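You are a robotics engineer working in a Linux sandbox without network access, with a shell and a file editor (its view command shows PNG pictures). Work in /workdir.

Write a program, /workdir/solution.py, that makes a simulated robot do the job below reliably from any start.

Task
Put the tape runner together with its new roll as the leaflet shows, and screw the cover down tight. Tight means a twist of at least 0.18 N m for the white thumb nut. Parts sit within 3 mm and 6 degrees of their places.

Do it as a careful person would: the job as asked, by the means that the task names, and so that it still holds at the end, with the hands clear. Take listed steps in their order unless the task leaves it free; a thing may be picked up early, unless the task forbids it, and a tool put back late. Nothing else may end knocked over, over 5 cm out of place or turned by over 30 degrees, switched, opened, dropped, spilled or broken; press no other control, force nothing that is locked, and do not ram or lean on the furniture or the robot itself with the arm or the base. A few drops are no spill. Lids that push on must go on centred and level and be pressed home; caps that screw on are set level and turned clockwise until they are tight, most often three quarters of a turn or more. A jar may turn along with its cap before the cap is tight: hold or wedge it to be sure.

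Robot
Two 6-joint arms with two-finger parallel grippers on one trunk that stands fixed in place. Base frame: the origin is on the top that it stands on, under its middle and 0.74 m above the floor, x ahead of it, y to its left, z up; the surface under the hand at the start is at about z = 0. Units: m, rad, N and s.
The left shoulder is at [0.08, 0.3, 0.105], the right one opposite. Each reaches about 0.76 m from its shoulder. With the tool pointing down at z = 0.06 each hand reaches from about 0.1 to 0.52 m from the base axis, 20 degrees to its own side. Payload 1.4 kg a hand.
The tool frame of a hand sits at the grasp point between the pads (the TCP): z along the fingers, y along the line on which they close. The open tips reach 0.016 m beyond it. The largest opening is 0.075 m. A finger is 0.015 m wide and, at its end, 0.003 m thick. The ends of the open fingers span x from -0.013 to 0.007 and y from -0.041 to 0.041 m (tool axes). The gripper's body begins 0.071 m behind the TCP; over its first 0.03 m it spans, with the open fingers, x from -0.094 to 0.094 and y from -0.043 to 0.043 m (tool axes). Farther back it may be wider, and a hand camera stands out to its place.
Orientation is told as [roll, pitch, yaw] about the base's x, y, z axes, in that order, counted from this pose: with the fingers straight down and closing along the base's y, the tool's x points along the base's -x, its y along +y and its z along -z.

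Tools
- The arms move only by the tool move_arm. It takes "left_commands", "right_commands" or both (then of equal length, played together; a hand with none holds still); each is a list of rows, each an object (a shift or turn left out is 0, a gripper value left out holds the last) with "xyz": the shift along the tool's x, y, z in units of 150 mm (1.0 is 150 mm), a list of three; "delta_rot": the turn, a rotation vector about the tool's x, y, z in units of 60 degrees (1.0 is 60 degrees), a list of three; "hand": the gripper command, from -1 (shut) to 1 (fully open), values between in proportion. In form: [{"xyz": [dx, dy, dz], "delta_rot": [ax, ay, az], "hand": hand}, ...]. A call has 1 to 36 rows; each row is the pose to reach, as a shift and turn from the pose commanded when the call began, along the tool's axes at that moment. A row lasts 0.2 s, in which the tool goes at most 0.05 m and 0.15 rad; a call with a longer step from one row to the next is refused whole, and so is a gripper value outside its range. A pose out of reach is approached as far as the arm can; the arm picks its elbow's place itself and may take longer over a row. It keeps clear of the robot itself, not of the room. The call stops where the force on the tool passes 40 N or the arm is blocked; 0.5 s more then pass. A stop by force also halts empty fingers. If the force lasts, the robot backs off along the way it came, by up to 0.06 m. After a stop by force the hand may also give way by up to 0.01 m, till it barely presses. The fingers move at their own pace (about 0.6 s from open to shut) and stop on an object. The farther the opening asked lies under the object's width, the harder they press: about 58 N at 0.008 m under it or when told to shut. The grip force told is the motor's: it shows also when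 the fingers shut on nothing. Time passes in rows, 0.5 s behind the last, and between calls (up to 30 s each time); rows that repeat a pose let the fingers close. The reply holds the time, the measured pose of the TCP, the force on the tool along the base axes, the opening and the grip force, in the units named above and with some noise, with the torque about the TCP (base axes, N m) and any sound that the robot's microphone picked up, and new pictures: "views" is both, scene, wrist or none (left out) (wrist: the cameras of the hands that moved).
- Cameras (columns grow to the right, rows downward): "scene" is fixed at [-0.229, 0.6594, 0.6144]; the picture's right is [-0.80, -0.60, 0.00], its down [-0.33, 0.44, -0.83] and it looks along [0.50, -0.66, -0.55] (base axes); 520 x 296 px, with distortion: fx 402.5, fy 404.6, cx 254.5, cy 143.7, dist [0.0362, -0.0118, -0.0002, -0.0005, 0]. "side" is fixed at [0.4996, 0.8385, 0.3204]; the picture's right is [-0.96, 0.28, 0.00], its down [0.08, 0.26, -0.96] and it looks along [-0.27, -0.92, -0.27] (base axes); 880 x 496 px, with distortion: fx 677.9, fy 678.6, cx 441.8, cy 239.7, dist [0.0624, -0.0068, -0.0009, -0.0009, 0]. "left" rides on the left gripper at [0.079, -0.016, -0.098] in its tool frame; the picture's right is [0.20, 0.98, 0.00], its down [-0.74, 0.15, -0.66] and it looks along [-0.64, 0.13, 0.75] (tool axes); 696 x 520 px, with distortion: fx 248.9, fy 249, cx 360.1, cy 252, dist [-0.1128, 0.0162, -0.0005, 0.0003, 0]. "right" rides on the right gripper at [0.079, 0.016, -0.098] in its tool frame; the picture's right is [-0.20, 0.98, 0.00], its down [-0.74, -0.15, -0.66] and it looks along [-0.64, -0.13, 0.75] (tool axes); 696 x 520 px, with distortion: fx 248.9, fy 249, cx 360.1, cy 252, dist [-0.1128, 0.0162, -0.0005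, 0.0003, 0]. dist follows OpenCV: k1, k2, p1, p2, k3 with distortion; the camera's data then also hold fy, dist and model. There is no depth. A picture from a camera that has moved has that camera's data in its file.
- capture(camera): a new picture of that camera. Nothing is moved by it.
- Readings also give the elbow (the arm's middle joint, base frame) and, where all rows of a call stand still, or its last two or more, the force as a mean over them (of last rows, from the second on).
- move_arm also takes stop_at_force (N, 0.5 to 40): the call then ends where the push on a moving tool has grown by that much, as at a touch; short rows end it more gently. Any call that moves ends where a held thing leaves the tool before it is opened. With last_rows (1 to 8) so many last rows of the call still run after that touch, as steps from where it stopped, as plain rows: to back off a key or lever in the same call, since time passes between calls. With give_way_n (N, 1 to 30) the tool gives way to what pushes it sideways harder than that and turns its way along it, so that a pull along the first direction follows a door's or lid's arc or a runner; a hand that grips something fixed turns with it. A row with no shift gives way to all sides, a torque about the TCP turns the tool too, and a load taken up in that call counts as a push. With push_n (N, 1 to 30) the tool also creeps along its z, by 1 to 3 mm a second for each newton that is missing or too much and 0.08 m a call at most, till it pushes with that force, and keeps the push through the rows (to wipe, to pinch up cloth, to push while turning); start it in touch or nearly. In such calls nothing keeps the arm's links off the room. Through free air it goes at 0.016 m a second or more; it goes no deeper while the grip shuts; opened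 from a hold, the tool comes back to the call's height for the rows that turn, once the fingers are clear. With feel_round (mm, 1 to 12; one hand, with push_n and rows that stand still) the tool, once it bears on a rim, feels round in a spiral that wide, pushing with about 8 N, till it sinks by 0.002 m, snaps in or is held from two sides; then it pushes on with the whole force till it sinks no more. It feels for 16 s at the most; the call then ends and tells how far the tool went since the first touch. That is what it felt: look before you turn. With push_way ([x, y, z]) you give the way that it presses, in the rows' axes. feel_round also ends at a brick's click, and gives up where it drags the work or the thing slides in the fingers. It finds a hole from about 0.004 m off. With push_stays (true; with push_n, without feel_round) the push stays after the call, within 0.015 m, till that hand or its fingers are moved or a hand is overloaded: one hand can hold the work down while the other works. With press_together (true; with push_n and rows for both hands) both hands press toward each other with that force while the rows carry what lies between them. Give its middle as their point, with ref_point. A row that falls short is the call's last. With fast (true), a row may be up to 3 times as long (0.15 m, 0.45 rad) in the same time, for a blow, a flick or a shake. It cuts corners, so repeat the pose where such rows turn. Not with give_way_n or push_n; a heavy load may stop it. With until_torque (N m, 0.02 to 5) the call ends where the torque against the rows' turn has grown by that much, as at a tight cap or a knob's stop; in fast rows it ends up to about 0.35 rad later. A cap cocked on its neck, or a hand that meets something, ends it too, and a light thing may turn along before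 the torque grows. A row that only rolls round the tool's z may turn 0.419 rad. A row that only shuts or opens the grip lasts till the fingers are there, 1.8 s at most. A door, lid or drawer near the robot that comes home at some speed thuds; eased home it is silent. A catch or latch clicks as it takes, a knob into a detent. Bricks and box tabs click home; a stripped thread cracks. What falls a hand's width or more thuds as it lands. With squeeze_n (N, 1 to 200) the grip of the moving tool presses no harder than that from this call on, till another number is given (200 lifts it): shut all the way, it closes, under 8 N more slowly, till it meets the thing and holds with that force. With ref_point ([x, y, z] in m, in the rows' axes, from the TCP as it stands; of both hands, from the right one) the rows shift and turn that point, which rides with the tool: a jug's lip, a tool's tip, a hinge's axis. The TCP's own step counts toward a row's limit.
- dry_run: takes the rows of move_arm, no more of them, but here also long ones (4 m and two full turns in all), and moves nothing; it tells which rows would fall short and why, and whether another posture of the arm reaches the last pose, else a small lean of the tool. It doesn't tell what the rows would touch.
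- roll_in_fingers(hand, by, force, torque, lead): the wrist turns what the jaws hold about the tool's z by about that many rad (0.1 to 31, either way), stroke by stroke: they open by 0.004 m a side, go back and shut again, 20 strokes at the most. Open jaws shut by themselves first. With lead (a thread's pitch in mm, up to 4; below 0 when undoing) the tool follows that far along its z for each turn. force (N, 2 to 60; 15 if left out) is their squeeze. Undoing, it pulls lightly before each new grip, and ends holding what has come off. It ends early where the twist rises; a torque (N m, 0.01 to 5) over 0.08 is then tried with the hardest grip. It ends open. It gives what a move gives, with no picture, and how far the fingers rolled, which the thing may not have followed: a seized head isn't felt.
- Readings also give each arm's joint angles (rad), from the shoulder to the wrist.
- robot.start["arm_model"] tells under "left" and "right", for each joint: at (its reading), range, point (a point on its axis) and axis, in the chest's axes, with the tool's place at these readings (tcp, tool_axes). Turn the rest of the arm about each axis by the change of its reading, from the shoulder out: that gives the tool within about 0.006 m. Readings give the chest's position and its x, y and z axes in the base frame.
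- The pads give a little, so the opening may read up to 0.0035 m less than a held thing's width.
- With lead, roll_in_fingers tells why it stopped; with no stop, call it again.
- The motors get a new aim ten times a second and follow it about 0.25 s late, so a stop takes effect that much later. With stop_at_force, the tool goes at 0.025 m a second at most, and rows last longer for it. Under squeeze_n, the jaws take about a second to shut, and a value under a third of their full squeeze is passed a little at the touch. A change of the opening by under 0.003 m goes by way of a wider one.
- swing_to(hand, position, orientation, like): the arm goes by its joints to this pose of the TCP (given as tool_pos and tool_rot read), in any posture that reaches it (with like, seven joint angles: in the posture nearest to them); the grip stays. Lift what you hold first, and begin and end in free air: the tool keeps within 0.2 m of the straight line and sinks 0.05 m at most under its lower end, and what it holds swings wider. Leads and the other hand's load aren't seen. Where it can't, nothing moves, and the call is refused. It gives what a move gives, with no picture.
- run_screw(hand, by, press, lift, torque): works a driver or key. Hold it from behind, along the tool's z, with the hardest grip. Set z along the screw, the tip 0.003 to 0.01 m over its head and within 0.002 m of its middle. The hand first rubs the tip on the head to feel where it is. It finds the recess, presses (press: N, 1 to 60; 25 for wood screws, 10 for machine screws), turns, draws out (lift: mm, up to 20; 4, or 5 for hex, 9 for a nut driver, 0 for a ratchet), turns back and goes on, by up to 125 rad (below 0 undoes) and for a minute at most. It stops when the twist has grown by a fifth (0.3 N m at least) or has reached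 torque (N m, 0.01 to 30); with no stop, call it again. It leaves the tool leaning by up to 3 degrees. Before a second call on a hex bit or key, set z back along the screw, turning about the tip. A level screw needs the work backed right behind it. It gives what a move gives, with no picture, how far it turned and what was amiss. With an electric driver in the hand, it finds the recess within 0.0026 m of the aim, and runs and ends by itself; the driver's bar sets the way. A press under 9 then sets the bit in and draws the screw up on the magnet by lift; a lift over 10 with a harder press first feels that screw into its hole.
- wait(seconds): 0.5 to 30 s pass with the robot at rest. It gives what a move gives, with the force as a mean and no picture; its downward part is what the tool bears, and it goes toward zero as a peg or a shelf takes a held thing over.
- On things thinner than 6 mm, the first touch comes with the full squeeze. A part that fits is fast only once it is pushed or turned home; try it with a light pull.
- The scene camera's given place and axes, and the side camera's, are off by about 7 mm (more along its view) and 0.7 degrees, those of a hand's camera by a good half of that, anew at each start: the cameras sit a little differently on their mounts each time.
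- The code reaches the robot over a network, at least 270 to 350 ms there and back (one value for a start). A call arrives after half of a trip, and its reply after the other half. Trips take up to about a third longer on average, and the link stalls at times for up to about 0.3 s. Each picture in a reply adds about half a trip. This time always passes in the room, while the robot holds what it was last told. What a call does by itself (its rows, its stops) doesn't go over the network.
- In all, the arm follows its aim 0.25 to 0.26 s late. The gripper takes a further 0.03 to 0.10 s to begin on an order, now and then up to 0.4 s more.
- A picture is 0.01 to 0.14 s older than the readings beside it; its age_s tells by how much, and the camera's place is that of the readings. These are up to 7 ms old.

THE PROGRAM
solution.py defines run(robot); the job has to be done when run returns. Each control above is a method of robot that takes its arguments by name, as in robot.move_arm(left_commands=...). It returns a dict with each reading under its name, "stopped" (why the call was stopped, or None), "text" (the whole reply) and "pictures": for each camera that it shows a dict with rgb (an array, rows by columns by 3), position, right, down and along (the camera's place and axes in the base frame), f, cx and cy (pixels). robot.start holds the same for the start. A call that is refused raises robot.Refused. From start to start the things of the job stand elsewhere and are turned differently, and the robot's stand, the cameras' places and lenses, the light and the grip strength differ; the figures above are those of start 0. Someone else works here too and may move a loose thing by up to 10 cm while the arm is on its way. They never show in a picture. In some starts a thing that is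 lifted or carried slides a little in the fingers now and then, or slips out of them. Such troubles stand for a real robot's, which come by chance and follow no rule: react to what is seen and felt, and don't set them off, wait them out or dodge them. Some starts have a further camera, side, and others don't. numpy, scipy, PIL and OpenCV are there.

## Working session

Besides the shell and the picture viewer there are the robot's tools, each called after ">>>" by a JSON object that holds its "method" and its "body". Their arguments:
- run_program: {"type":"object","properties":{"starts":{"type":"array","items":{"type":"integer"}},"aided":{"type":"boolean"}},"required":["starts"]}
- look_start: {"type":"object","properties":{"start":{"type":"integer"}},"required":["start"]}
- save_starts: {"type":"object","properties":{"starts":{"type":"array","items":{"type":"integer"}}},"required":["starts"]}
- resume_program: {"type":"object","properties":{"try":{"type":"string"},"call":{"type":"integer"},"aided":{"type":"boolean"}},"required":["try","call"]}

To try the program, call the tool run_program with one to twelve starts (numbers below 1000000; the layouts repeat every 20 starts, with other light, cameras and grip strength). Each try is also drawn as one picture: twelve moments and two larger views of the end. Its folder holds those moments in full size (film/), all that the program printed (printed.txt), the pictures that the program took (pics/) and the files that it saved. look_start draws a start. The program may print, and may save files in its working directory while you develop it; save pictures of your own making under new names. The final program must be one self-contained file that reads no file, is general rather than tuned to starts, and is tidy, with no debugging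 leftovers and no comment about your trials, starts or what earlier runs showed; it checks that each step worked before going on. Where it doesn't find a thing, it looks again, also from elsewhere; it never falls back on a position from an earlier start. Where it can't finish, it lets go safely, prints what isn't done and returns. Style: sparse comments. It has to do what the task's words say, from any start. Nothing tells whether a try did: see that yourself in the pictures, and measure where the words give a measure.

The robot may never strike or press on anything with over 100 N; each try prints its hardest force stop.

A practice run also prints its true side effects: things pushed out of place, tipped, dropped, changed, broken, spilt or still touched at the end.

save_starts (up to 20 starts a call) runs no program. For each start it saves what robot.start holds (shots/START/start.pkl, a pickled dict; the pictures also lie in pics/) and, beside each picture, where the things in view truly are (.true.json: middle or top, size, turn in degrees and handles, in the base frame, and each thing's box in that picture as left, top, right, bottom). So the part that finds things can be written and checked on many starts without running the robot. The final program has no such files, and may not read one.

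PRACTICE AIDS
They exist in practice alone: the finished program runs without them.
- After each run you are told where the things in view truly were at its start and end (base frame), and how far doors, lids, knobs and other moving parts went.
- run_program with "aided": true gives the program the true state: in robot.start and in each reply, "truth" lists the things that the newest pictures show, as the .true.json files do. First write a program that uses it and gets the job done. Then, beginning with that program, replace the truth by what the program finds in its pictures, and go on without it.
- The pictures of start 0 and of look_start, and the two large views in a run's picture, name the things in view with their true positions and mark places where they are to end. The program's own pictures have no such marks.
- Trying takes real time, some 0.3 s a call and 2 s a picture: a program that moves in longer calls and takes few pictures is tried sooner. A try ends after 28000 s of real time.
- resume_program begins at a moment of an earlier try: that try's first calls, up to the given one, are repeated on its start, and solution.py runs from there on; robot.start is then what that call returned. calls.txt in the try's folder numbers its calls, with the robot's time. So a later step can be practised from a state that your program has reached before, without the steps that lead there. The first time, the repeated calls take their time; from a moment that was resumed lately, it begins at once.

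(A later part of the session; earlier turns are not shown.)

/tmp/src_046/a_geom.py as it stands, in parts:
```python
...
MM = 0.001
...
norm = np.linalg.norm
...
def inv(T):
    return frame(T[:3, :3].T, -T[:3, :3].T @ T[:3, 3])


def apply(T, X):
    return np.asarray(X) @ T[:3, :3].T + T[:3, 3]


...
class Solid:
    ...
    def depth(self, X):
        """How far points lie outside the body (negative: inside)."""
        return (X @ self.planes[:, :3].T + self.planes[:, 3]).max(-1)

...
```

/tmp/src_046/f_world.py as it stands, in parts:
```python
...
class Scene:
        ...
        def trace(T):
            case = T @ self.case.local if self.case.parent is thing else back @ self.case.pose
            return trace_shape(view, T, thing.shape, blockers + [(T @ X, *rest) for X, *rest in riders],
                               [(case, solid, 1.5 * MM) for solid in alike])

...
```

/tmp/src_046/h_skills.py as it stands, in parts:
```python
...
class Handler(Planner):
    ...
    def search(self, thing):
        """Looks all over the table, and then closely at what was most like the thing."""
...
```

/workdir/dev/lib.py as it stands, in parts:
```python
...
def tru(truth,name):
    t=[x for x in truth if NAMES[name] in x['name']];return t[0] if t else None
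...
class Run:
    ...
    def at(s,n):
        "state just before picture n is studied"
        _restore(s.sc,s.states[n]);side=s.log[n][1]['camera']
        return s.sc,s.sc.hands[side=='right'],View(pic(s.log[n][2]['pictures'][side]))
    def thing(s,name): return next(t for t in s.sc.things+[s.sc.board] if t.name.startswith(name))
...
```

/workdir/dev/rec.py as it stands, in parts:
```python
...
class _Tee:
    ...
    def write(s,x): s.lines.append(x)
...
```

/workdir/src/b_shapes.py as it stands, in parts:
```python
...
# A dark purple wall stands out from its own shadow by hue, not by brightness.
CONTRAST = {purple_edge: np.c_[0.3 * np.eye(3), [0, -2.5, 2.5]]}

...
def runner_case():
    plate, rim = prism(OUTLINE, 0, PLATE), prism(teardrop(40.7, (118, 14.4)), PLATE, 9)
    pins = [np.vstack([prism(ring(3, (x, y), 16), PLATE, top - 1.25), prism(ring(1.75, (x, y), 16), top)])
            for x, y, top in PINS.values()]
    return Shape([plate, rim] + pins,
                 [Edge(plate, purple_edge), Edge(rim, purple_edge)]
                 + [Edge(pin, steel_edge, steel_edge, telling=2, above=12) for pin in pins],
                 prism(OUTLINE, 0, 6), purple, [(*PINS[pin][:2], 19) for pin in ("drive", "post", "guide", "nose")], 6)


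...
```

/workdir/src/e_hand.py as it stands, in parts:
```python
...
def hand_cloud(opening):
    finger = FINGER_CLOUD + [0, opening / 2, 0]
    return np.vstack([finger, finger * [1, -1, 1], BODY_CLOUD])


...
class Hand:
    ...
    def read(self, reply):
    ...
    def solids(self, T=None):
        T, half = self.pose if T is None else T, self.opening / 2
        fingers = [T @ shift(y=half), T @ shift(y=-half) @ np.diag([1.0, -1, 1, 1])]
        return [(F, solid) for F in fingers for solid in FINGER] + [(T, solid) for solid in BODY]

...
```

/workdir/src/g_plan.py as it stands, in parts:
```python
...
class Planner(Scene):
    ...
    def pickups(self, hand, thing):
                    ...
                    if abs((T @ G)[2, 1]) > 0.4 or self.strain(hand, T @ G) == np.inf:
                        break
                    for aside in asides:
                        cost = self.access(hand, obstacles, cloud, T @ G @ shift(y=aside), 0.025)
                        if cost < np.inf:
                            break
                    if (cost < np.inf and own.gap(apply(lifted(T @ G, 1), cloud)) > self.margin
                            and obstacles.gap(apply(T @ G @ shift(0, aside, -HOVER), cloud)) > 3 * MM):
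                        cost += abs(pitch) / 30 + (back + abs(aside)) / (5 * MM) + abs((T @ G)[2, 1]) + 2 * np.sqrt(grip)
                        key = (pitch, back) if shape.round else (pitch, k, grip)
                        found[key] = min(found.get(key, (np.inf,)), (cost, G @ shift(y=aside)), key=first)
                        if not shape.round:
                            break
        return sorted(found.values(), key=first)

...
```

```bash
cd /workdir && cat dev/ed.py; python - <<'EOF'
import sys; sys.path.insert(0,'dev')
def sub(f,a,b):
    s=open(f).read(); assert s.count(a)==1,(f,a,s.count(a)); open(f,'w').write(s.replace(a,b))
sub('src/b_shapes.py',"np.c_[0.3 * np.eye(3), [0, -2.5, 2.5]]","np.c_[0.55 * np.eye(3), [0, -1.7, 1.7]]")
sub('src/b_shapes.py',"telling=2, above=12) for pin in pins]","telling=2, above=12, slop=0.1) for pin in pins]")
sub('src/g_plan.py',"""                        cost += abs(pitch) / 30 + (back + abs(aside)) / (5 * MM) + abs((T @ G)[2, 1]) + 2 * np.sqrt(grip)
""","""                        cost += abs(pitch) / 30 + (back + abs(aside)) / (5 * MM)
                        cost += abs((T @ G)[2, 1]) + 2 * np.sqrt(grip)
""")
EOF
awk 'length>120 {print FILENAME": "FNR}' src/*.py; ls runs | tail -8; cat dev/lib.py; cat dev/sheet.py; sed -n 20,60p runs/047_start35/calls.txt | cut -c1-200
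```

```text
def edit(f,*pairs):
    s=open('/workdir/src/'+f).read()
    for a,b in zip(pairs[::2],pairs[1::2]):
        assert a in s,(f,a)
        s=s.replace(a,b)
    open('/workdir/src/'+f,'w').write(s)
def between(f,a,b,new):
    s=open('/workdir/src/'+f).read();i=s.index(a);j=s.index(b,i) if b else len(s)
    open('/workdir/src/'+f,'w').write(s[:i]+new+s[j:])
046_start249
046_start250
046_start251
047_start11
047_start14
047_start24
047_start250
047_start35
import glob,pickle,os
for _f in sorted(glob.glob('/workdir/src/[a-y]_*.py')): exec(compile(open(_f).read(),_f,'exec'))
def load(run,start=None):
    return pickle.load(open(glob.glob(f'/workdir/runs/{run:03d}_start{"*" if start is None else start}/log.pkl')[0],'rb'))
def save(im,n='/tmp/a.png'): cv2.imwrite(n,np.ascontiguousarray(np.clip(im,0,255).astype(np.uint8)[...,::-1]))
def zoom(a,s): return cv2.resize(a,None,fx=s,fy=s,interpolation=cv2.INTER_CUBIC)
def tile(ims,n):
    h=max(i.shape[0] for i in ims);w=max(i.shape[1] for i in ims)
    ims=[np.pad(i,((0,h-i.shape[0]),(0,w-i.shape[1]),(0,0))) for i in ims]
    while len(ims)%n: ims.append(ims[0]*0)
    return np.vstack([np.hstack(ims[i:i+n]) for i in range(0,len(ims),n)])
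def crop(v,traces,size=300,label='',pad=8,raw=False):
    p=np.vstack([t.uv for t in traces]);c=(p.min(0)+p.max(0))/2;r=(p.max(0)-p.min(0)).max()/2+pad;s=size/2/r
    M=np.array([[-s,0,size/2+s*c[0]],[0,-s,size/2+s*c[1]]])
    im=np.clip(cv2.warpAffine(v.image,M,(size,size),flags=cv2.INTER_CUBIC),0,255).astype(np.uint8)
    for t in [] if raw else traces:
        off,w=v.find_edges(t.uv,t.normal,1.5,t.rule)
        for u,o,ww in zip(t.uv,off,w):
            cv2.circle(im,tuple(((M@np.r_[u,1])*16).astype(int)),16,((0,255,0) if t.telling else (0,255,255)) if ww>0 and abs(o)<.6 else (255,0,0),-1,cv2.LINE_AA,4)
    cv2.putText(im,label,(2,12),0,.42,(0,0,0),3);cv2.putText(im,label,(2,12),0,.42,(255,255,255));return im
def pic(p):
    if not isinstance(p['rgb'],bytes): return p
    im=cv2.imdecode(np.frombuffer(p['rgb'],np.uint8),1);return {**p,'rgb':im[...,::-1].copy() if p.get('bgr') else im}
class Stub:
    def __init__(s,start): s.start=start
NAMES={'cover':'runner cover','case':'runner case','large wheel':'large','small wheel':'small','tape roll':'new tape','spool':'red','guide roller':'green','nose roller':'black','thumb nut':'nut','board':'board'}
def tru(truth,name):
    t=[x for x in truth if NAMES[name] in x['name']];return t[0] if t else None
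def overlay(sc,hand,view,things=None,s=1):
    im=np.clip(zoom(view.image,s),0,255).astype(np.uint8)
    for t in things or [sc.board]+sc.things:
        if not t.known: continue
        for tr in trace_shape(view,inv(hand.pose@hand.mount)@t.pose,t.shape,sc.blockers(hand,t))[0]:
            off,w=view.find_edges(tr.uv,tr.normal,1.5,tr.rule)
            for u,o,ww in zip(tr.uv,off,w):
                cv2.circle(im,tuple((((u+.5)*s-.5)*16).astype(int)),12,((0,255,0) if tr.telling else (0,255,255)) if ww>0 and abs(o)<.8 else (255,0,0),-1,cv2.LINE_AA,4)
    return np.ascontiguousarray(im[::-1,::-1])
_rec=open('/workdir/dev/rec.py').read()
exec(_rec[:_rec.index('class _Rec')])
class Run:
    def __init__(s,run,start=None):
        s.dir=os.path.dirname(glob.glob(f'/workdir/runs/{run:03d}_start{"*" if start is None else start}/log.pkl')[0])
        s.log=pickle.load(open(s.dir+'/log.pkl','rb'));s.states=pickle.load(open(s.dir+'/states.pkl','rb'))
        st=dict(s.log[0][2]);st['pictures']={k:pic(p) for k,p in st['pictures'].items()};s.sc=Assembler(Stub(st))
        for h in s.sc.hands: h.lens=View(pic(st['pictures'][h.side]))
    def at(s,n):
        "state just before picture n is studied"
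        _restore(s.sc,s.states[n]);side=s.log[n][1]['camera']
        return s.sc,s.sc.hands[side=='right'],View(pic(s.log[n][2]['pictures'][side]))
    def thing(s,name): return next(t for t in s.sc.things+[s.sc.board] if t.name.startswith(name))
    def show(s,n,name,size=400,pad=25,raw=False):
        sc,h,v=s.at(n);t=s.thing(name);f=sc.measure(h,v,t)
        tr=trace_shape(v,f.T,t.shape,sc.blockers(h,t))[0]
        if not tr: tr=trace_shape(v,f.T,t.shape,[])[0]
        return crop(v,tr,size,f'{n} q{f.quality:.2f} sc{f.score:.2f} sh{f.share:.2f} n{f.count}',pad,raw)
restore=_restore
import sys
from PIL import Image, ImageDraw
run,names=sys.argv[1],sys.argv[2:]
import glob
W,H=464,346;n=len(names);c=min(4,n)
im=Image.new("RGB",(W*c,H*((n+c-1)//c)))
for i,k in enumerate(names):
    t=Image.open(glob.glob(f"/workdir/runs/{run}/pics/{k}_*.png")[0]).convert("RGB").resize((W,H))
    ImageDraw.Draw(t).text((5,5),k,fill="yellow");im.paste(t,((i%c)*W,(i//c)*H))
im.save("/tmp/a.png")
20 50.0 s move_arm
21 50.4 s capture
22 52.4 s move_arm
23 54.2 s move_arm
24 54.6 s capture
25 62.2 s move_arm
26 62.5 s capture
27 64.5 s move_arm
28 64.8 s capture
29 66.6 s move_arm
30 66.9 s capture
31 68.6 s move_arm
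32 69.9 s move_arm
33 71.1 s move_arm
34 73.9 s move_arm
35 86.2 s move_arm
36 87.5 s move_arm
37 88.9 s move_arm
38 90.1 s move_arm
39 101.4 s move_arm
40 101.8 s capture
41 103.7 s move_arm
42 104.0 s capture
43 105.8 s move_arm
44 106.1 s capture
45 107.7 s move_arm
46 109.0 s move_arm
47 110.2 s move_arm
48 113.1 s move_arm
49 119.3 s move_arm
50 119.6 s capture
51 121.6 s move_arm
52 121.9 s capture
53 123.7 s move_arm
54 124.0 s capture
55 126.0 s move_arm
56 127.2 s move_arm
57 128.5 s move_arm
58 131.3 s move_arm
59 142.5 s move_arm
60 142.8 s capture
```

```bash
cd /workdir && cat runs/047_start35/printed.txt | head -50; ls runs/047_start35 runs/047_start35/pics | head -80; sed -n 1,140p runs/047_start35/trace.txt | cut -c1-220
```

```text
STAGED nose roller gap 9.0 mm, axis [ 0.  1. -0.]
Setback: the right hand does not get to the nose roller.
Setback: the right hand was stopped: out of reach.
Setback: the right hand does not get to the nose roller.
Setback: the right hand does not get to the nose roller.
RESULT tilt 0 at [ 407. -303.   10.]
calls 74 pics 24 cpu 48
runs/047_start35:
calls.txt
film
film.png
log.pkl
pics
printed.txt
solution.py
states.pkl
trace.txt

runs/047_start35/pics:
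000_left.json
000_left.png
000_right.json
000_right.png
000_scene.json
000_scene.png
000_side.json
000_side.png
002_left.json
002_left.png
005_left.json
005_left.png
007_right.json
007_right.png
010_right.json
010_right.png
014_right.json
014_right.png
017_right.json
017_right.png
019_right.json
019_right.png
024_right.json
024_right.png
027_right.json
027_right.png
031_right.json
031_right.png
034_right.json
034_right.png
036_right.json
036_right.png
038_right.json
038_right.png
052_right.json
052_right.png
054_right.json
054_right.png
056_right.json
056_right.png
064_right.json
064_right.png
066_right.json
066_right.png
068_right.json
068_right.png
076_right.json
076_right.png
078_right.json
078_right.png
080_right.json
080_right.png
087_right.json
087_right.png
091_right.json
091_right.png
#0 survey
   1 mv l n9 at [289. 101. 139.] short [ 1.  -0.7  1.2] [-0.2 -0.4 -0.5] F[ 1.1 -1.4  0.5] T-0.01 w75.0   
   3 mv l n11 at [222. 327. 141.] short [-1.8 -2.1 -1.2] [-0.   0.2  0.3] F[ 1.4 -0.1  0.4] T0.00 w75.0   
   5 mv r n7 at [ 289. -100.  140.] short [ 1.1 -0.5  0.3] [-0.  -0.2  0.2] F[ 1.2  0.3 -0.3] T-0.04 w74.7   
   7 mv r n11 at [ 219. -326.  141.] short [ 1.4  1.  -1.2] [ 0.2  0.3 -0.2] F[ 1.3 -0.4  1.3] T0.02 w74.7   
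   8 detect cover [ 282. -243.   31.] tilt0.6
   8 detect case [159. -18.  29.] tilt7.5
   8 detect large wheel [479. 356.  12.] tilt0.1r
   8 detect tape roll [342.  54.  16.] tilt0.0r
   8 detect spool [286. 153.  15.] tilt0.0r
   8 detect guide roller [255.  -6.  18.] tilt0.0r
   8 detect nose roller [ 163. -143.    9.] tilt90.0r
   8 detect small wheel [418. 119.  20.] tilt0.0r
   8 detect thumb nut [ 175. -251.   11.] tilt37.0
#8 take nose roller .
   plan nose roller cost5.0 right pitch -0->0 yaw 176->92 to [ 151. -175.    9.] 1.2s
   plan nose roller cost4.5 right pitch 0->-0 yaw -4->92 to [ 151. -175.    9.] 1.0s
   9 grip (0.034,) -> 33.5 F[ 1.1 -0.4  1.1] 
   10 mv r n9 at [ 165. -140.   59.] short [-0.4 -0.1 -0.3] [-0.2  0.1 -0.3] F[-0.1  0.3  0.4] T0.02 w33.5   
   11 see nose roller True q0.97 sc0.70 sh1.00 su0 d[-0.1  0.2 -0.1] [ 0.   0.  -0.1] tilt90.0r 
#11 pick right nose roller [10.  1. 12.]
   12 mv r n2 at [ 165. -139.   37.] short [ 0.  -0.6 -0.3] [ 0.2  0.1 -0.1] F[ 0.6 -0.8  1. ] T0.00 w33.5   
   13 see nose roller True q1.00 sc0.72 sh1.00 su0 d[0.  0.1 0.1] [-0.   0.   0.1] tilt90.0r 
   14 mv r n2 at [ 165. -140.   20.] short [-0.6 -0.3 -1.5] [ 0.2 -0.1 -0. ] F[0.8 0.  0.5] T0.03 w33.5   
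   15 see nose roller True q0.94 sc0.63 sh1.00 su0 d[-0. -0.  0.] [-0.  0. -0.] tilt90.0r 
   16 mv r n1 at [ 165. -140.   18.] short [-0.7 -0.1  0.5] [0.1 0.2 0.1] F[ 0.4  0.  -0.3] T-0.02 w33.5   
   17 grip (0,) -> 16.6 F[-1.8 -0.6 -0.1] 
#17 hold right nose roller
   18 mv r n19 at [ 164. -162.   33.] short [ 0.5  1.3 -0.5] [-0.   0.   0.5] F[-0.1 -0.3  1.2] T-0.01 w16.6   
   19 see nose roller True q0.99 sc0.63 sh0.64 su1 d[-0.6 -0.3 -0.2] [-0.1  0.1 -0.3] tilt90.4 
   20 mv r n6 at [ 164. -161.   18.] short [ 0.4 -0.2  0.1] [0.1 0.2 0. ] F[-0.1  0.6  3.4] T-0.01 w16.6   
   21 see nose roller True q0.95 sc0.55 sh0.64 su0 d[-0.1 -0.   0.1] [-0.2 -0.  -0.1] tilt90.2 
   22 grip (0.020000000000000004,) -> 20.0 F[-1.1 -0.3  0.9] 
   23 mv r n4 at [ 163. -162.   56.] short [-0.8 -0.4  3.1] [-0.1 -0.2  0. ] F[ 0.1 -0.2 -0.8] T0.01 w20.0   
   24 see nose roller True q1.00 sc0.75 sh1.00 su3 d[ 0.2  3.4 -0.2] [ 0.5 -0.2  1.7] tilt90.0r 
   24 detect nose roller [ 162. -164.    9.] tilt90.0r
STAGED nose roller gap 9.0 mm, axis [ 0.  1. -0.]
#24 take_part nose roller
#24 take nose roller . 0.0298
   plan nose roller none
   plan nose roller none
#24 take nose roller .
   plan nose roller cost5.3 right pitch 28->-36 yaw 90->4 to [ 356. -100.   12.] 1.5s
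   plan nose roller cost6.1 right pitch 28->-36 yaw -90->11 to [ 356. -101.   12.] 1.1s
   25 mv r n4 at [ 154. -138.   53.] short [-0.1  0.1  0.9] [-0.6 -0.1  0.1] F[-0.5 -1.8 -0.3] T-0.01 w33.5   
   26 see nose roller True q1.00 sc0.82 sh1.00 su0 d[ 0.1 -0.   0.1] [-0.  -0.   0.1] tilt90.0r 
   26 detect nose roller [ 161. -165.    9.] tilt90.0r
#26 pick right nose roller [11. -7. 17.]
   27 mv r n2 at [ 152. -149.   35.] short [ 1.   0.9 -0.3] [ 0.2 -0.1  0.2] F[-0.5  0.6  0.9] T-0.05 w33.5   
   28 see nose roller True q1.00 sc0.83 sh0.95 su1 d[-0.1 -0.2 -0. ] [-0.  -0.   0.1] tilt90.0r 
   29 mv r n2 at [ 151. -153.   26.] short [ 2.  -3.6 -7.3] [-1.1 -1.   0.4] F[-2.8  9.6 32.5] T0.29 w33.9   
   30 see nose roller True q0.97 sc0.72 sh0.90 su18 d[0.4 0.2 1.7] [-0.1  0.2 -0.4] tilt90.0r 
   31 mv r n1 at [ 152. -147.   29.] short [  1.3  -9.9 -10.2] [-2.8 -0.7  0.2] F[ 0.3  3.  17.8] T-0.10 w33.4 stopped in row 2 (right hand): the force on the tool passed its limit at 51 N (the readings are from after th
Setback: the right hand does not get to the nose roller.
#31 recover left
   32 mv l n1 at [214. 326. 143.] short [ 0.  -0.4  0.4] [ 0.  -0.1 -0.1] F[-1.8 -0.4 -1.1] T0.00 w75.0   
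#32 recover right
   33 mv r n1 at [ 151. -151.   30.] short [ 1.3  1.6 -2.8] [ 0.4 -0.6  0.1] F[-0.8  3.7 18.7] T0.07 w33.8   
   34 mv r n9 at [ 151. -153.   94.] short [0.4 2.6 5.8] [ 1.4 -0.5 -0.3] F[ 0.1 -0.3 -1.1] T0.04 w33.4   
#34 take_part nose roller
#34 take nose roller . 0.0298
   plan nose roller none
   plan nose roller none
#34 take nose roller .
   plan nose roller cost8.0 right pitch 27->-36 yaw 82->34 to [ 381. -302.    4.] 1.4s
   plan nose roller cost6.3 right pitch 28->-36 yaw -90->11 to [ 356. -101.   12.] 1.1s
   35 mv r n38 at [ 156. -193.  129.] short [  0.5   0.7 -71.3] [ 1.   0.1 -0.2] F[ 0.5 -1.1  0.6] T0.00 w33.4 out of reach  
Setback: the right hand was stopped: out of reach.
#35 recover left
   36 mv l n1 at [215. 327. 143.] short [-0.5 -0.2 -0.7] [-0.   0.  -0.1] F[-0.1 -0.9  0.4] T0.01 w75.0   
#36 recover right
   37 mv r n2 at [ 158. -193.  136.] short [-1.3  0.5  1.5] [ 0.2  0.1 -0. ] F[-1.3  0.9 -0.8] T-0.01 w33.4   
   38 mv r n1 at [ 158. -193.  136.] short [0.2 0.  0.4] [ 0. -0. -0.] F[-0.4  1.   0.2] T0.00 w33.4   
#38 take_part nose roller
#38 take nose roller . 0.0298
   plan nose roller none
   plan nose roller none
#38 take nose roller .
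   plan nose roller cost9.0 right pitch 27->-36 yaw -98->11 to [ 356. -101.   12.] 1.1s
   plan nose roller cost8.1 right pitch 27->-36 yaw 82->34 to [ 381. -302.    4.] 1.4s
   39 mv r n26 at [ 153. -136.   58.] short [ 0.8  0.1 -0.8] [-0.1 -0.2  0.8] F[-0.5 -1.1  1.1] T-0.01 w33.4   
   40 see nose roller True q0.98 sc0.74 sh1.00 su2 d[0.1 0.2 0.1] [ 0.1 -0.  -0.1] tilt90.0r 
   40 detect nose roller [ 161. -165.    9.] tilt90.0r
#40 pick right nose roller [14.  2. 19.]
   41 mv r n2 at [ 158. -147.   40.] short [-0.5  0.4 -1.1] [ 0.  -0.1  0.3] F[ 0.1  0.8 -0.1] T-0.02 w33.4   
   42 see nose roller True q1.00 sc0.79 sh1.00 su0 d[ 0.   0.1 -0. ] [-0.2  0.1  0.3] tilt90.0r 
   43 mv r n2 at [ 161. -152.   31.] short [ 1.3 -3.2 -7.7] [-0.6  0.  -0.2] F[-8.   6.4 23.2] T0.68 w33.7   
   44 see nose roller True q0.99 sc0.73 sh1.00 su2 d[0.2 0.1 0.3] [-0.  0.  0.] tilt90.0r 
   45 mv r n1 at [ 161. -151.   29.] short [ 1.2 -4.  -5.7] [-0.5 -0.7 -0.1] F[-8.5  6.3 29.3] T0.68 w33.7   
   46 mv r n1 at [ 161. -152.   29.] short [ 1.2 -2.9 -5.4] [-0.4 -0.6 -0.2] F[-7.8  8.9 32.6] T0.74 w33.5   
Setback: the right hand does not get to the nose roller.
#46 recover left
   47 mv l n1 at [215. 327. 144.] short [-0.2 -0.1 -0.7] [ 0.  0. -0.] F[-0.8 -0.6 -0.5] T0.00 w75.0   
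#47 recover right
   48 mv r n9 at [ 163. -154.   95.] short [-1.6  1.6  5.1] [ 0.5  0.1 -0.1] F[-0.3  0.3 -2. ] T-0.02 w33.6   
#48 take_part nose roller
#48 take nose roller . 0.0298
   plan nose roller none
   plan nose roller none
#48 take nose roller .
   plan nose roller cost8.0 right pitch 27->-36 yaw 82->34 to [ 381. -302.    4.] 1.3s
   plan nose roller cost8.9 right pitch 27->-36 yaw -98->11 to [ 356. -101.   12.] 1.1s
   49 mv r n2 at [ 156. -139.   58.] short [-2.5  2.2 -0.2] [ 0.4  0.1 -0. ] F[0.2 0.  1.1] T0.03 w33.6   
   50 see nose roller True q0.99 sc0.78 sh1.00 su1 d[ 0.   0.2 -0.1] [ 0.  0. -0.] tilt90.0r 
   50 detect nose roller [ 161. -165.    9.] tilt90.0r
#50 pick right nose roller [14.  2. 19.]
   51 mv r n2 at [ 157. -149.   37.] short [1.3 2.  1.4] [-0.1  0.4  0.2] F[0.3 1.1 1.2] T-0.04 w33.6   
   52 see nose roller True q0.95 sc0.71 sh1.00 su0 d[-0.1 -0.1 -0. ] [ 0. -0. -0.] tilt90.0r 
   53 mv r n2 at [ 159. -155.   27.] short [ 2.8 -0.7 -4.1] [-0.6 -0.  -0.1] F[-9.8  8.  28.2] T0.81 w33.6   
   54 see nose roller True q0.96 sc0.63 sh1.00 su0 d[1.1 0.7 0.5] [ 0.2 -0.1 -0.5] tilt90.0r 
   55 mv r n1 at [ 160. -150.   30.] short [ 1.  -6.3 -7.2] [-1.8  0.4 -0.1] F[-3.7  4.4 17.1] T0.35 w33.6 stopped in row 2 (right hand): the force on the tool passed its limit at 41 N (the readings are from after the  
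Setback: the right hand does not get to the nose roller.
#55 recover left
   56 mv l n1 at [215. 327. 145.] short [-0.3 -0.3 -0.6] [-0.   0.1 -0. ] F[-1.8 -0.6 -1.1] T0.00 w75.0   
#56 recover right
   57 mv r n1 at [ 161. -153.   31.] short [-1.3  1.3 -2.8] [ 0.4  0.9 -0.2] F[-6.8  5.  24.4] T0.46 w33.2   
   58 mv r n9 at [ 162. -157.   95.] short [-0.9  3.1  5.2] [ 1.1 -0.4  0. ] F[ 0.8  0.6 -1.5] T-0.02 w33.7   
#58 take_part nose roller
#58 take nose roller . 0.0298
   plan nose roller none
   plan nose roller none
#58 take nose roller .
   plan nose roller cost11.4 right pitch 28->-36 yaw 90->4 to [ 356. -100.   12.] 1.5s
   plan nose roller cost8.9 right pitch 27->-36 yaw -97->11 to [ 356. -101.   12.] 1.0s
   59 mv r n26 at [ 165. -197.   55.] short [0.8 3.2 3.6] [ 1.1 -0.6 -0.4] F[ 0.7 -0.8  0.4] T-0.02 w33.7   
   60 see nose roller True q0.90 sc0.78 sh1.00 su5 d[-0.6  1.3 -0.1] [-0.3 -0.1  0.3] tilt90.0r 
   60 detect nose roller [ 161. -166.    9.] tilt90.0r
#60 pick right nose roller [15.  3. 19.]
   61 mv r n2 at [ 161. -187.   37.] short [-0.6  2.9  2.3] [ 0.8 -0.2 -0.1] F[-0.7 -0.6  0.7] T0.04 w33.7   
   62 see nose roller True q0.95 sc0.79 sh0.96 su2 d[-0.8  0.7 -0.2] [-0.1 -0.2 -0.1] tilt90.0r 
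   63 mv r n2 at [ 157. -176.   26.] short [-0.5  0.7 -1.7] [-0.1 -0.5  0.4] F[ 2.3 -4.7 15.6] T0.00 w33.3   
   64 see nose roller True q0.91 sc0.75 sh0.81 su1 d[ 0.3 -0.   0.1] [-0.1  0.1  0.2] tilt90.0r 
   65 mv r n1 at [ 157. -174.   26.] short [-0.1 -1.4 -2. ] [-0.8 -0.2  0.2] F[ 1.3 -2.9 15.4] T0.05 w33.3   
   66 mv r n1 at [ 157. -174.   26.] short [-0.3 -1.5 -2. ] [-0.9 -0.3  0.2] F[ 1.8 -1.6 12.7] T0.06 w33.6   
   67 grip (0,) -> 16.5 F[ 2.8 -2.2 10.5] 
#67 hold right nose roller
#67 put_down right .
   68 mv r n34 at [ 399. -309.   37.] short [2.9 0.9 0.9] [ 0.3 -0.5 -0. ] F[-0.2  1.1  1.9] T0.01 w16.5   
   69 see nose roller True q0.97 sc0.76 sh0.53 su4 d[1.  0.3 0.7] [0.3 0.1 0.6] tilt25.9 
   70 mv r n3 at [ 401. -308.   28.] short [ 1.5  0.  -2.1] [ 0.5 -0.2  0.2] F[-2.1 -2.7  7.5] T0.02 w16.5   
```

```bash
cd /workdir && python dev/sheet.py 047_start35 034 036 038 052 054 056 068 080
```

```text
(no output)
```

View /tmp/a.png

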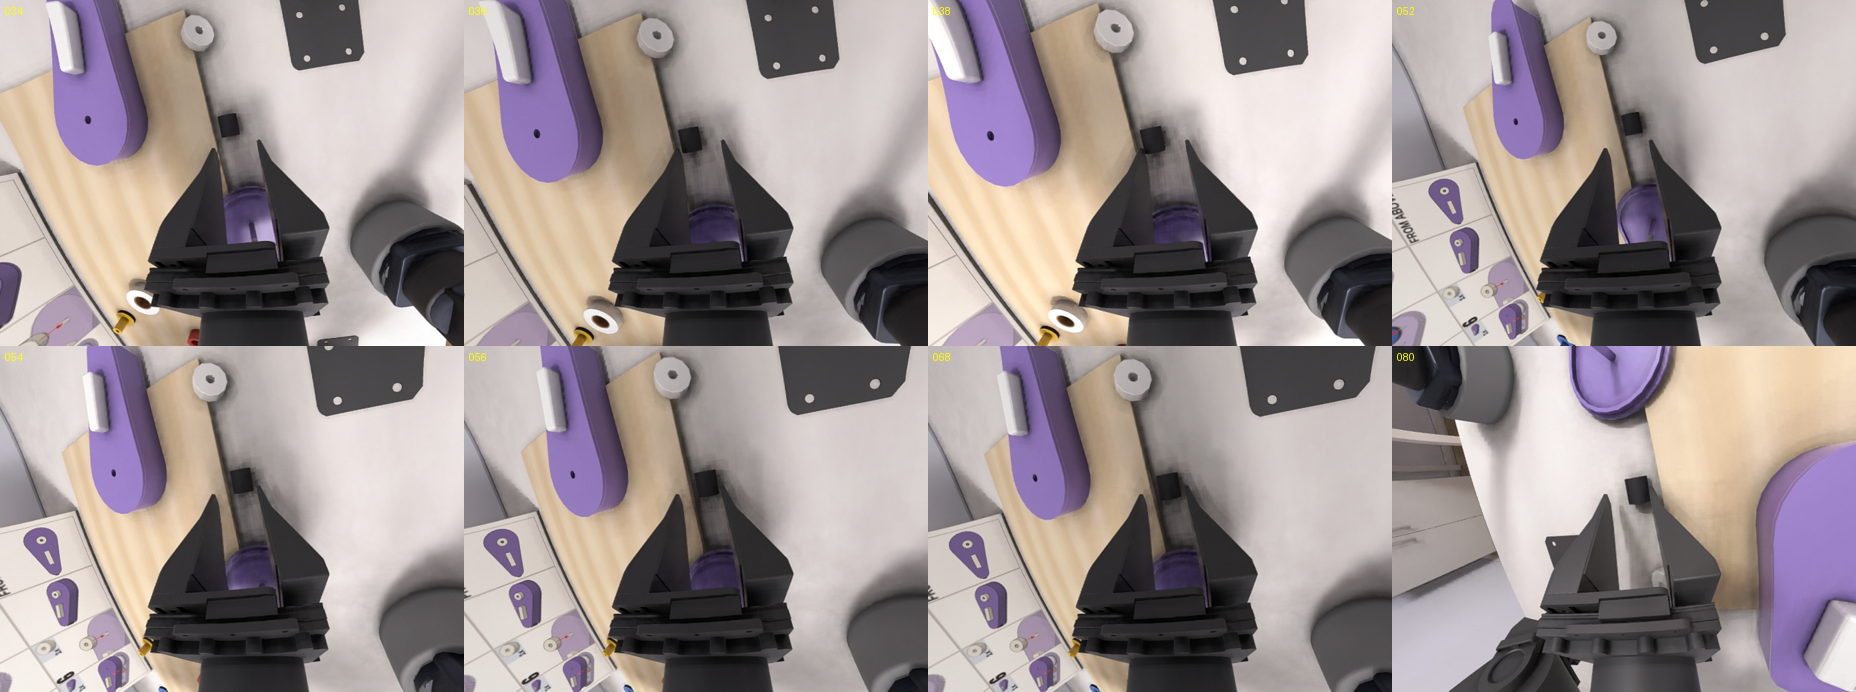

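View /workdir/runs/047_start35/film.png

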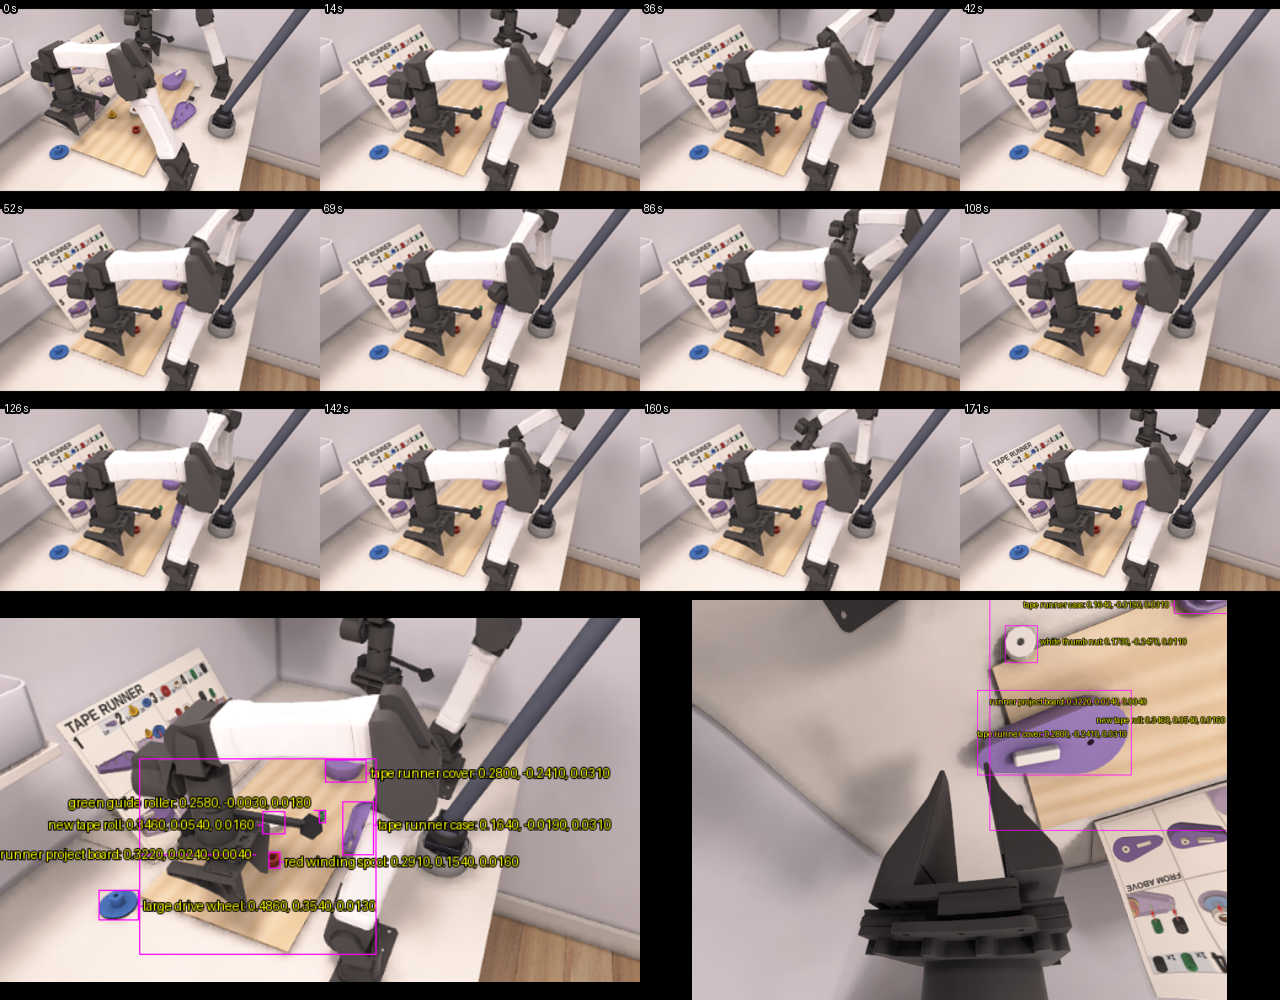

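```bash
cd /workdir && export OMP_NUM_THREADS=1 && cat > /tmp/t1.py <<'EOF'
exec(open('/workdir/dev/lib.py').read())
R=Run(47,35)
for n in (28,30,42,44,52,54,62,64):
    sc,h,v=R.at(n)
    cloud=hand_cloud(0.0335)
    X=apply(h.pose,cloud)
    out=[]
    for t in [sc.board]+sc.things:
        if t.known:
            best=(1,None)
            for T,s in t.solids():
                d=s.depth(apply(inv(T),X))
                if d.min()<best[0]: best=(d.min(),cloud[d.argmin()])
            if best[0]<0.02: out.append(f'{t.name} {best[0]*1000:.1f} at {(best[1]*1000).round()}')
    print(n,'table',round(X[:,2].min()*1000,1),(cloud[X[:,2].argmin()]*1000).round(),'|',' | '.join(out))
    tr=R.log[n][2].get('truth')
    if tr:
        for name in ('case','nose roller','thumb nut'):
            t=tru(tr,name)
            if t: print('     ',name,{k:t[k] for k in t if k in('middle','top','size','turn')}, (R.thing(name).middle*1000).round(1))
EOF
python /tmp/t1.py
```

```text
28 table 18.8 [ -8. -20.  14.] | board 10.8 at [ -8. -20.  14.] | case 2.6 at [-72.  -5. -60.] | nose roller 4.8 at [ -8. -17.  14.]
      case {'size': [0.175, 0.088, 0.049]} [158.  -13.6  30.9]
      nose roller {'size': [0.018, 0.018, 0.02]} [ 161.2 -164.5    9. ]
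      thumb nut {'size': [0.028, 0.028, 0.014]} [ 173.3 -250.5   11.4]
30 table 9.6 [ -8. -20.  14.] | board 6.4 at [-14. -21.   7.] | case 3.4 at [-72.  -5. -60.] | nose roller -2.2 at [ -2. -17.  15.]
      case {'size': [0.175, 0.088, 0.049]} [158.  -13.6  30.9]
      nose roller {'size': [0.018, 0.018, 0.02]} [ 161.4 -164.5    9. ]
      thumb nut {'size': [0.028, 0.028, 0.014]} [ 173.4 -250.5   11.4]
42 table 18.9 [-8. 20. 14.] | case 6.3 at [-72.  -5. -60.] | nose roller 9.2 at [-8. 17. 14.]
      case {'size': [0.175, 0.088, 0.049]} [158.1 -13.7  30.9]
      nose roller {'size': [0.018, 0.018, 0.02]} [ 161.2 -164.7    9. ]
      thumb nut {'size': [0.028, 0.028, 0.014]} [ 173.6 -250.5   11.4]
44 table 10.2 [-8. 20. 14.] | board 11.5 at [ -8. -17.  14.] | case 4.8 at [-72.  -5. -60.] | nose roller 3.5 at [-8. 17. 14.]
      case {'size': [0.175, 0.088, 0.049]} [158.  -13.6  30.9]
      nose roller {'size': [0.018, 0.018, 0.02]} [ 161.2 -164.6    9. ]
      thumb nut {'size': [0.028, 0.028, 0.014]} [ 173.6 -250.5   11.4]
52 table 16.3 [-8. 20. 14.] | board 17.9 at [ -8. -17.  14.] | case 3.5 at [-72.  -5. -60.] | nose roller 9.2 at [-8. 17. 14.]
      case {'size': [0.175, 0.088, 0.049]} [158.3 -13.7  30.9]
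      nose roller {'size': [0.018, 0.018, 0.02]} [ 161.2 -164.7    9. ]
      thumb nut {'size': [0.028, 0.028, 0.014]} [ 173.8 -250.6   11.4]
54 table 6.5 [-8. 20. 14.] | board 7.9 at [ -8. -17.  14.] | case 4.7 at [-72.  -5. -60.] | nose roller 5.1 at [-8. 17. 14.]
      case {'size': [0.175, 0.088, 0.049]} [158.3 -13.7  30.9]
      nose roller {'size': [0.018, 0.018, 0.02]} [ 161.3 -164.7    9. ]
      thumb nut {'size': [0.028, 0.028, 0.014]} [ 173.9 -250.6   11.4]
62 table 16.3 [-8. 20. 14.] | board 8.3 at [-8. 20. 14.] | nose roller 7.0 at [-2. 17. 15.] | thumb nut 10.1 at [-44.  17. -27.]
      case {'size': [0.175, 0.088, 0.049]} [158.2 -14.   30.9]
      nose roller {'size': [0.018, 0.018, 0.02]} [ 160.9 -166.1    9. ]
      thumb nut {'size': [0.028, 0.028, 0.014]} [ 173.8 -250.9   11.4]
64 table 4.9 [-8. 20. 14.] | board 4.0 at [-14.  22.   2.] | nose roller -0.2 at [-2. 17. 15.] | thumb nut 3.9 at [-55.  23. -39.]
      case {'size': [0.175, 0.088, 0.049]} [158.1 -14.   30.9]
      nose roller {'size': [0.018, 0.018, 0.02]} [ 161.1 -166.2    9. ]
      thumb nut {'size': [0.028, 0.028, 0.014]} [ 173.8 -250.9   11.4]
```

```bash
cd /workdir && python - <<'EOF'
import glob,re,numpy as np
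rows=[]
for f in sorted(glob.glob('runs/*/trace.txt')):
    inpick=False
    for l in open(f):
        if l.startswith('#'):
            inpick=' pick ' in l; name=l.strip()
        elif inpick and ' mv ' in l:
            m=re.search(r'short \[([^\]]*)\].*F\[([^\]]*)\]',l)
            if m:
                s=np.array(m.group(1).split(),float);F=np.array(m.group(2).split(),float)
                rows.append((np.linalg.norm(F),np.linalg.norm(s),f.split('/')[1],name,l.strip()[:150]))
rows.sort(reverse=True)
print(len(rows),np.percentile([r[0] for r in rows],[50,90,99]),np.percentile([r[1] for r in rows],[50,90,99]))
for r in rows[:30]: print(f'{r[0]:.0f} {r[1]:.1f}',r[2],r[3][:40],'|',r[4][:110])
EOF
```

```text
3121 [1.34164079 2.62488095 5.60392709] [1.31529464 2.32808935 3.53185213]
35 6.2 047_start35 #40 pick right nose roller [14.  2. 19.] | 46 mv r n1 at [ 161. -152.   29.] short [ 1.2 -2.9 -5.4] [-0.4 -0.6 -0.2] F[-7.8  8.9 32.6] T0.74 w33.5
34 8.4 047_start35 #26 pick right nose roller [11. -7. 17.] | 29 mv r n2 at [ 151. -153.   26.] short [ 2.  -3.6 -7.3] [-1.1 -1.   0.4] F[-2.8  9.6 32.5] T0.29 w33.9
31 7.1 047_start35 #40 pick right nose roller [14.  2. 19.] | 45 mv r n1 at [ 161. -151.   29.] short [ 1.2 -4.  -5.7] [-0.5 -0.7 -0.1] F[-8.5  6.3 29.3] T0.68 w33.7
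31 5.0 047_start35 #50 pick right nose roller [14.  2. 19.] | 53 mv r n2 at [ 159. -155.   27.] short [ 2.8 -0.7 -4.1] [-0.6 -0.  -0.1] F[-9.8  8.  28.2] T0.81 w33.6
25 8.4 047_start35 #40 pick right nose roller [14.  2. 19.] | 43 mv r n2 at [ 161. -152.   31.] short [ 1.3 -3.2 -7.7] [-0.6  0.  -0.2] F[-8.   6.4 23.2] T0.68 w33.7
22 4.7 042_start94 #151 pick right guide roller [-12.   1.  | 157 mv r n1 at [195. -30.  23.] short [-3.   1.2 -3.4] [0.5 0.9 0.2] F[ 1.7 -1.2 21.4] T-0.16 w29.8
21 4.9 042_start94 #151 pick right guide roller [-12.   1.  | 156 mv r n1 at [196. -29.  23.] short [-3.3  0.8 -3.5] [0.1 1.3 0.2] F[ 3.9 -3.4 19.9] T-0.22 w29.8
18 14.3 047_start35 #26 pick right nose roller [11. -7. 17.] | 31 mv r n1 at [ 152. -147.   29.] short [  1.3  -9.9 -10.2] [-2.8 -0.7  0.2] F[ 0.3  3.  17.8] T-0.10 w33.4 st
18 9.6 047_start35 #50 pick right nose roller [14.  2. 19.] | 55 mv r n1 at [ 160. -150.   30.] short [ 1.  -6.3 -7.2] [-1.8  0.4 -0.1] F[-3.7  4.4 17.1] T0.35 w33.6 stoppe
17 5.1 042_start94 #151 pick right guide roller [-12.   1.  | 154 mv r n2 at [195. -29.  23.] short [-2.7  0.7 -4.3] [-0.1  0.8  0. ] F[ 3.1 -1.8 16.6] T-0.15 w29.8
16 1.9 047_start35 #60 pick right nose roller [15.  3. 19.] | 63 mv r n2 at [ 157. -176.   26.] short [-0.5  0.7 -1.7] [-0.1 -0.5  0.4] F[ 2.3 -4.7 15.6] T0.00 w33.3
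16 2.4 047_start35 #60 pick right nose roller [15.  3. 19.] | 65 mv r n1 at [ 157. -174.   26.] short [-0.1 -1.4 -2. ] [-0.8 -0.2  0.2] F[ 1.3 -2.9 15.4] T0.05 w33.3
13 2.5 047_start35 #60 pick right nose roller [15.  3. 19.] | 66 mv r n1 at [ 157. -174.   26.] short [-0.3 -1.5 -2. ] [-0.9 -0.3  0.2] F[ 1.8 -1.6 12.7] T0.06 w33.6
11 5.0 020_start54 #138 pick right guide roller [-13.  -2.  | 144 mv r n1 at [ 526. -126.   25.] short [ 0.4  0.5 -5. ] [0.6 0.5 0. ] F[-3.3  2.1 10.2] T-0.08 w29.4
9 5.4 020_start54 #138 pick right guide roller [-13.  -2.  | 143 mv r n1 at [ 526. -126.   25.] short [ 0.5  0.4 -5.4] [ 0.5  0.3 -0. ] F[-4.7  0.5  7.6] T-0.10 w29.4
9 4.9 020_start54 #138 pick right guide roller [-13.  -2.  | 141 mv r n2 at [ 526. -127.   25.] short [-0.   1.5 -4.7] [0.5 0.2 0.1] F[-2.2  1.5  8.3] T-0.01 w29.4
8 3.6 024_start62 #62 pick left spool [-4.  1. 20.] | 68 mv l n1 at [497. 148.  31.] short [ 1.  -0.3 -3.4] [-0.2  0.  -0.1] F[-5.8  1.1  5.8] T0.06 w46.2
8 4.2 033_start42 #127 pick left spool [-4.  1. 20.] | 130 mv l n2 at [501. 150.  31.] short [ 1.  -1.5 -3.8] [-0.2  0.1 -0.2] F[-6.3  2.1  4.5] T0.10 w46.2
7 3.3 028_start134 #119 pick right guide roller [-12.  -1.  | 124 mv r n1 at [ 527. -125.   22.] short [-1.1  0.6 -3. ] [0.1 0.6 0.9] F[-6.  -1.5  4. ] T-0.08 w30.5
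7 1.9 043_start302 #70 pick left spool [-4.  1. 20.] | 76 mv l n1 at [503. 154.  29.] short [ 0.5  0.  -1.8] [-0.3  0.1 -0. ] F[-5.9  1.1  4.2] T0.09 w46.4
6 4.1 043_start302 #70 pick left spool [-4.  1. 20.] | 75 mv l n1 at [502. 154.  31.] short [ 1.2 -0.4 -3.9] [ 0.3  0.2 -0.2] F[-1.8 -1.1  5.9] T0.09 w46.4
6 3.3 044_start334 #131 pick right guide roller [-12.  -1.  | 137 mv r n1 at [ 526. -128.   23.] short [-1.1  0.2 -3.1] [0.2 0.5 0.1] F[-4.9 -0.8  3.7] T-0.06 w29.7
6 4.1 024_start62 #62 pick left spool [-4.  1. 20.] | 67 mv l n1 at [497. 149.  31.] short [ 1.  -0.5 -3.9] [-0.2  0.1 -0.1] F[-3.3  0.3  5.1] T0.06 w46.2
6 3.7 044_start334 #131 pick right guide roller [-12.  -1.  | 136 mv r n1 at [ 525. -128.   23.] short [-0.1  0.4 -3.7] [0.2 0.5 0.1] F[-4.2  0.2  4.2] T-0.01 w29.7
6 3.1 035_start53 #93 pick left spool [-1.  2. 20.] | 96 mv l n2 at [452. 203.  31.] short [ 0.7  0.3 -3. ] [ 0.  -0.1  0.1] F[-4.6  1.3  3.4] T-0.07 w46.2
6 2.8 044_start314 #121 pick right guide roller [-12.  -1.  | 126 mv r n1 at [ 527. -129.   22.] short [-1.6  0.2 -2.3] [0.2 0.5 0.1] F[-5.1 -0.2  2.7] T-0.02 w30.3
6 3.2 028_start134 #119 pick right guide roller [-12.  -1.  | 125 mv r n1 at [ 528. -124.   21.] short [-2.7  0.2 -1.7] [0.3 0.7 0.5] F[-4.6 -2.2  2.7] T-0.08 w30.4
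6 4.0 027_start82 #82 pick left spool [-4.  1. 20.] | 85 mv l n2 at [499. 155.  31.] short [ 0.7 -1.2 -3.7] [-0.1 -0.  -0.2] F[-1.2 -0.2  5.6] T0.03 w46.2
6 2.1 027_start82 #82 pick left spool [-4.  1. 20.] | 88 mv l n1 at [499. 154.  29.] short [ 0.6 -0.5 -1.9] [-0.2 -0.  -0.2] F[-1.1  0.1  5.6] T0.04 w46.2
6 3.0 028_start134 #119 pick right guide roller [-12.  -1.  | 122 mv r n2 at [ 525. -124.   22.] short [ 0.6 -0.4 -2.9] [-0.1  0.2  0.1] F[-5.3 -0.9  1.7] T-0.02 w30.5
```

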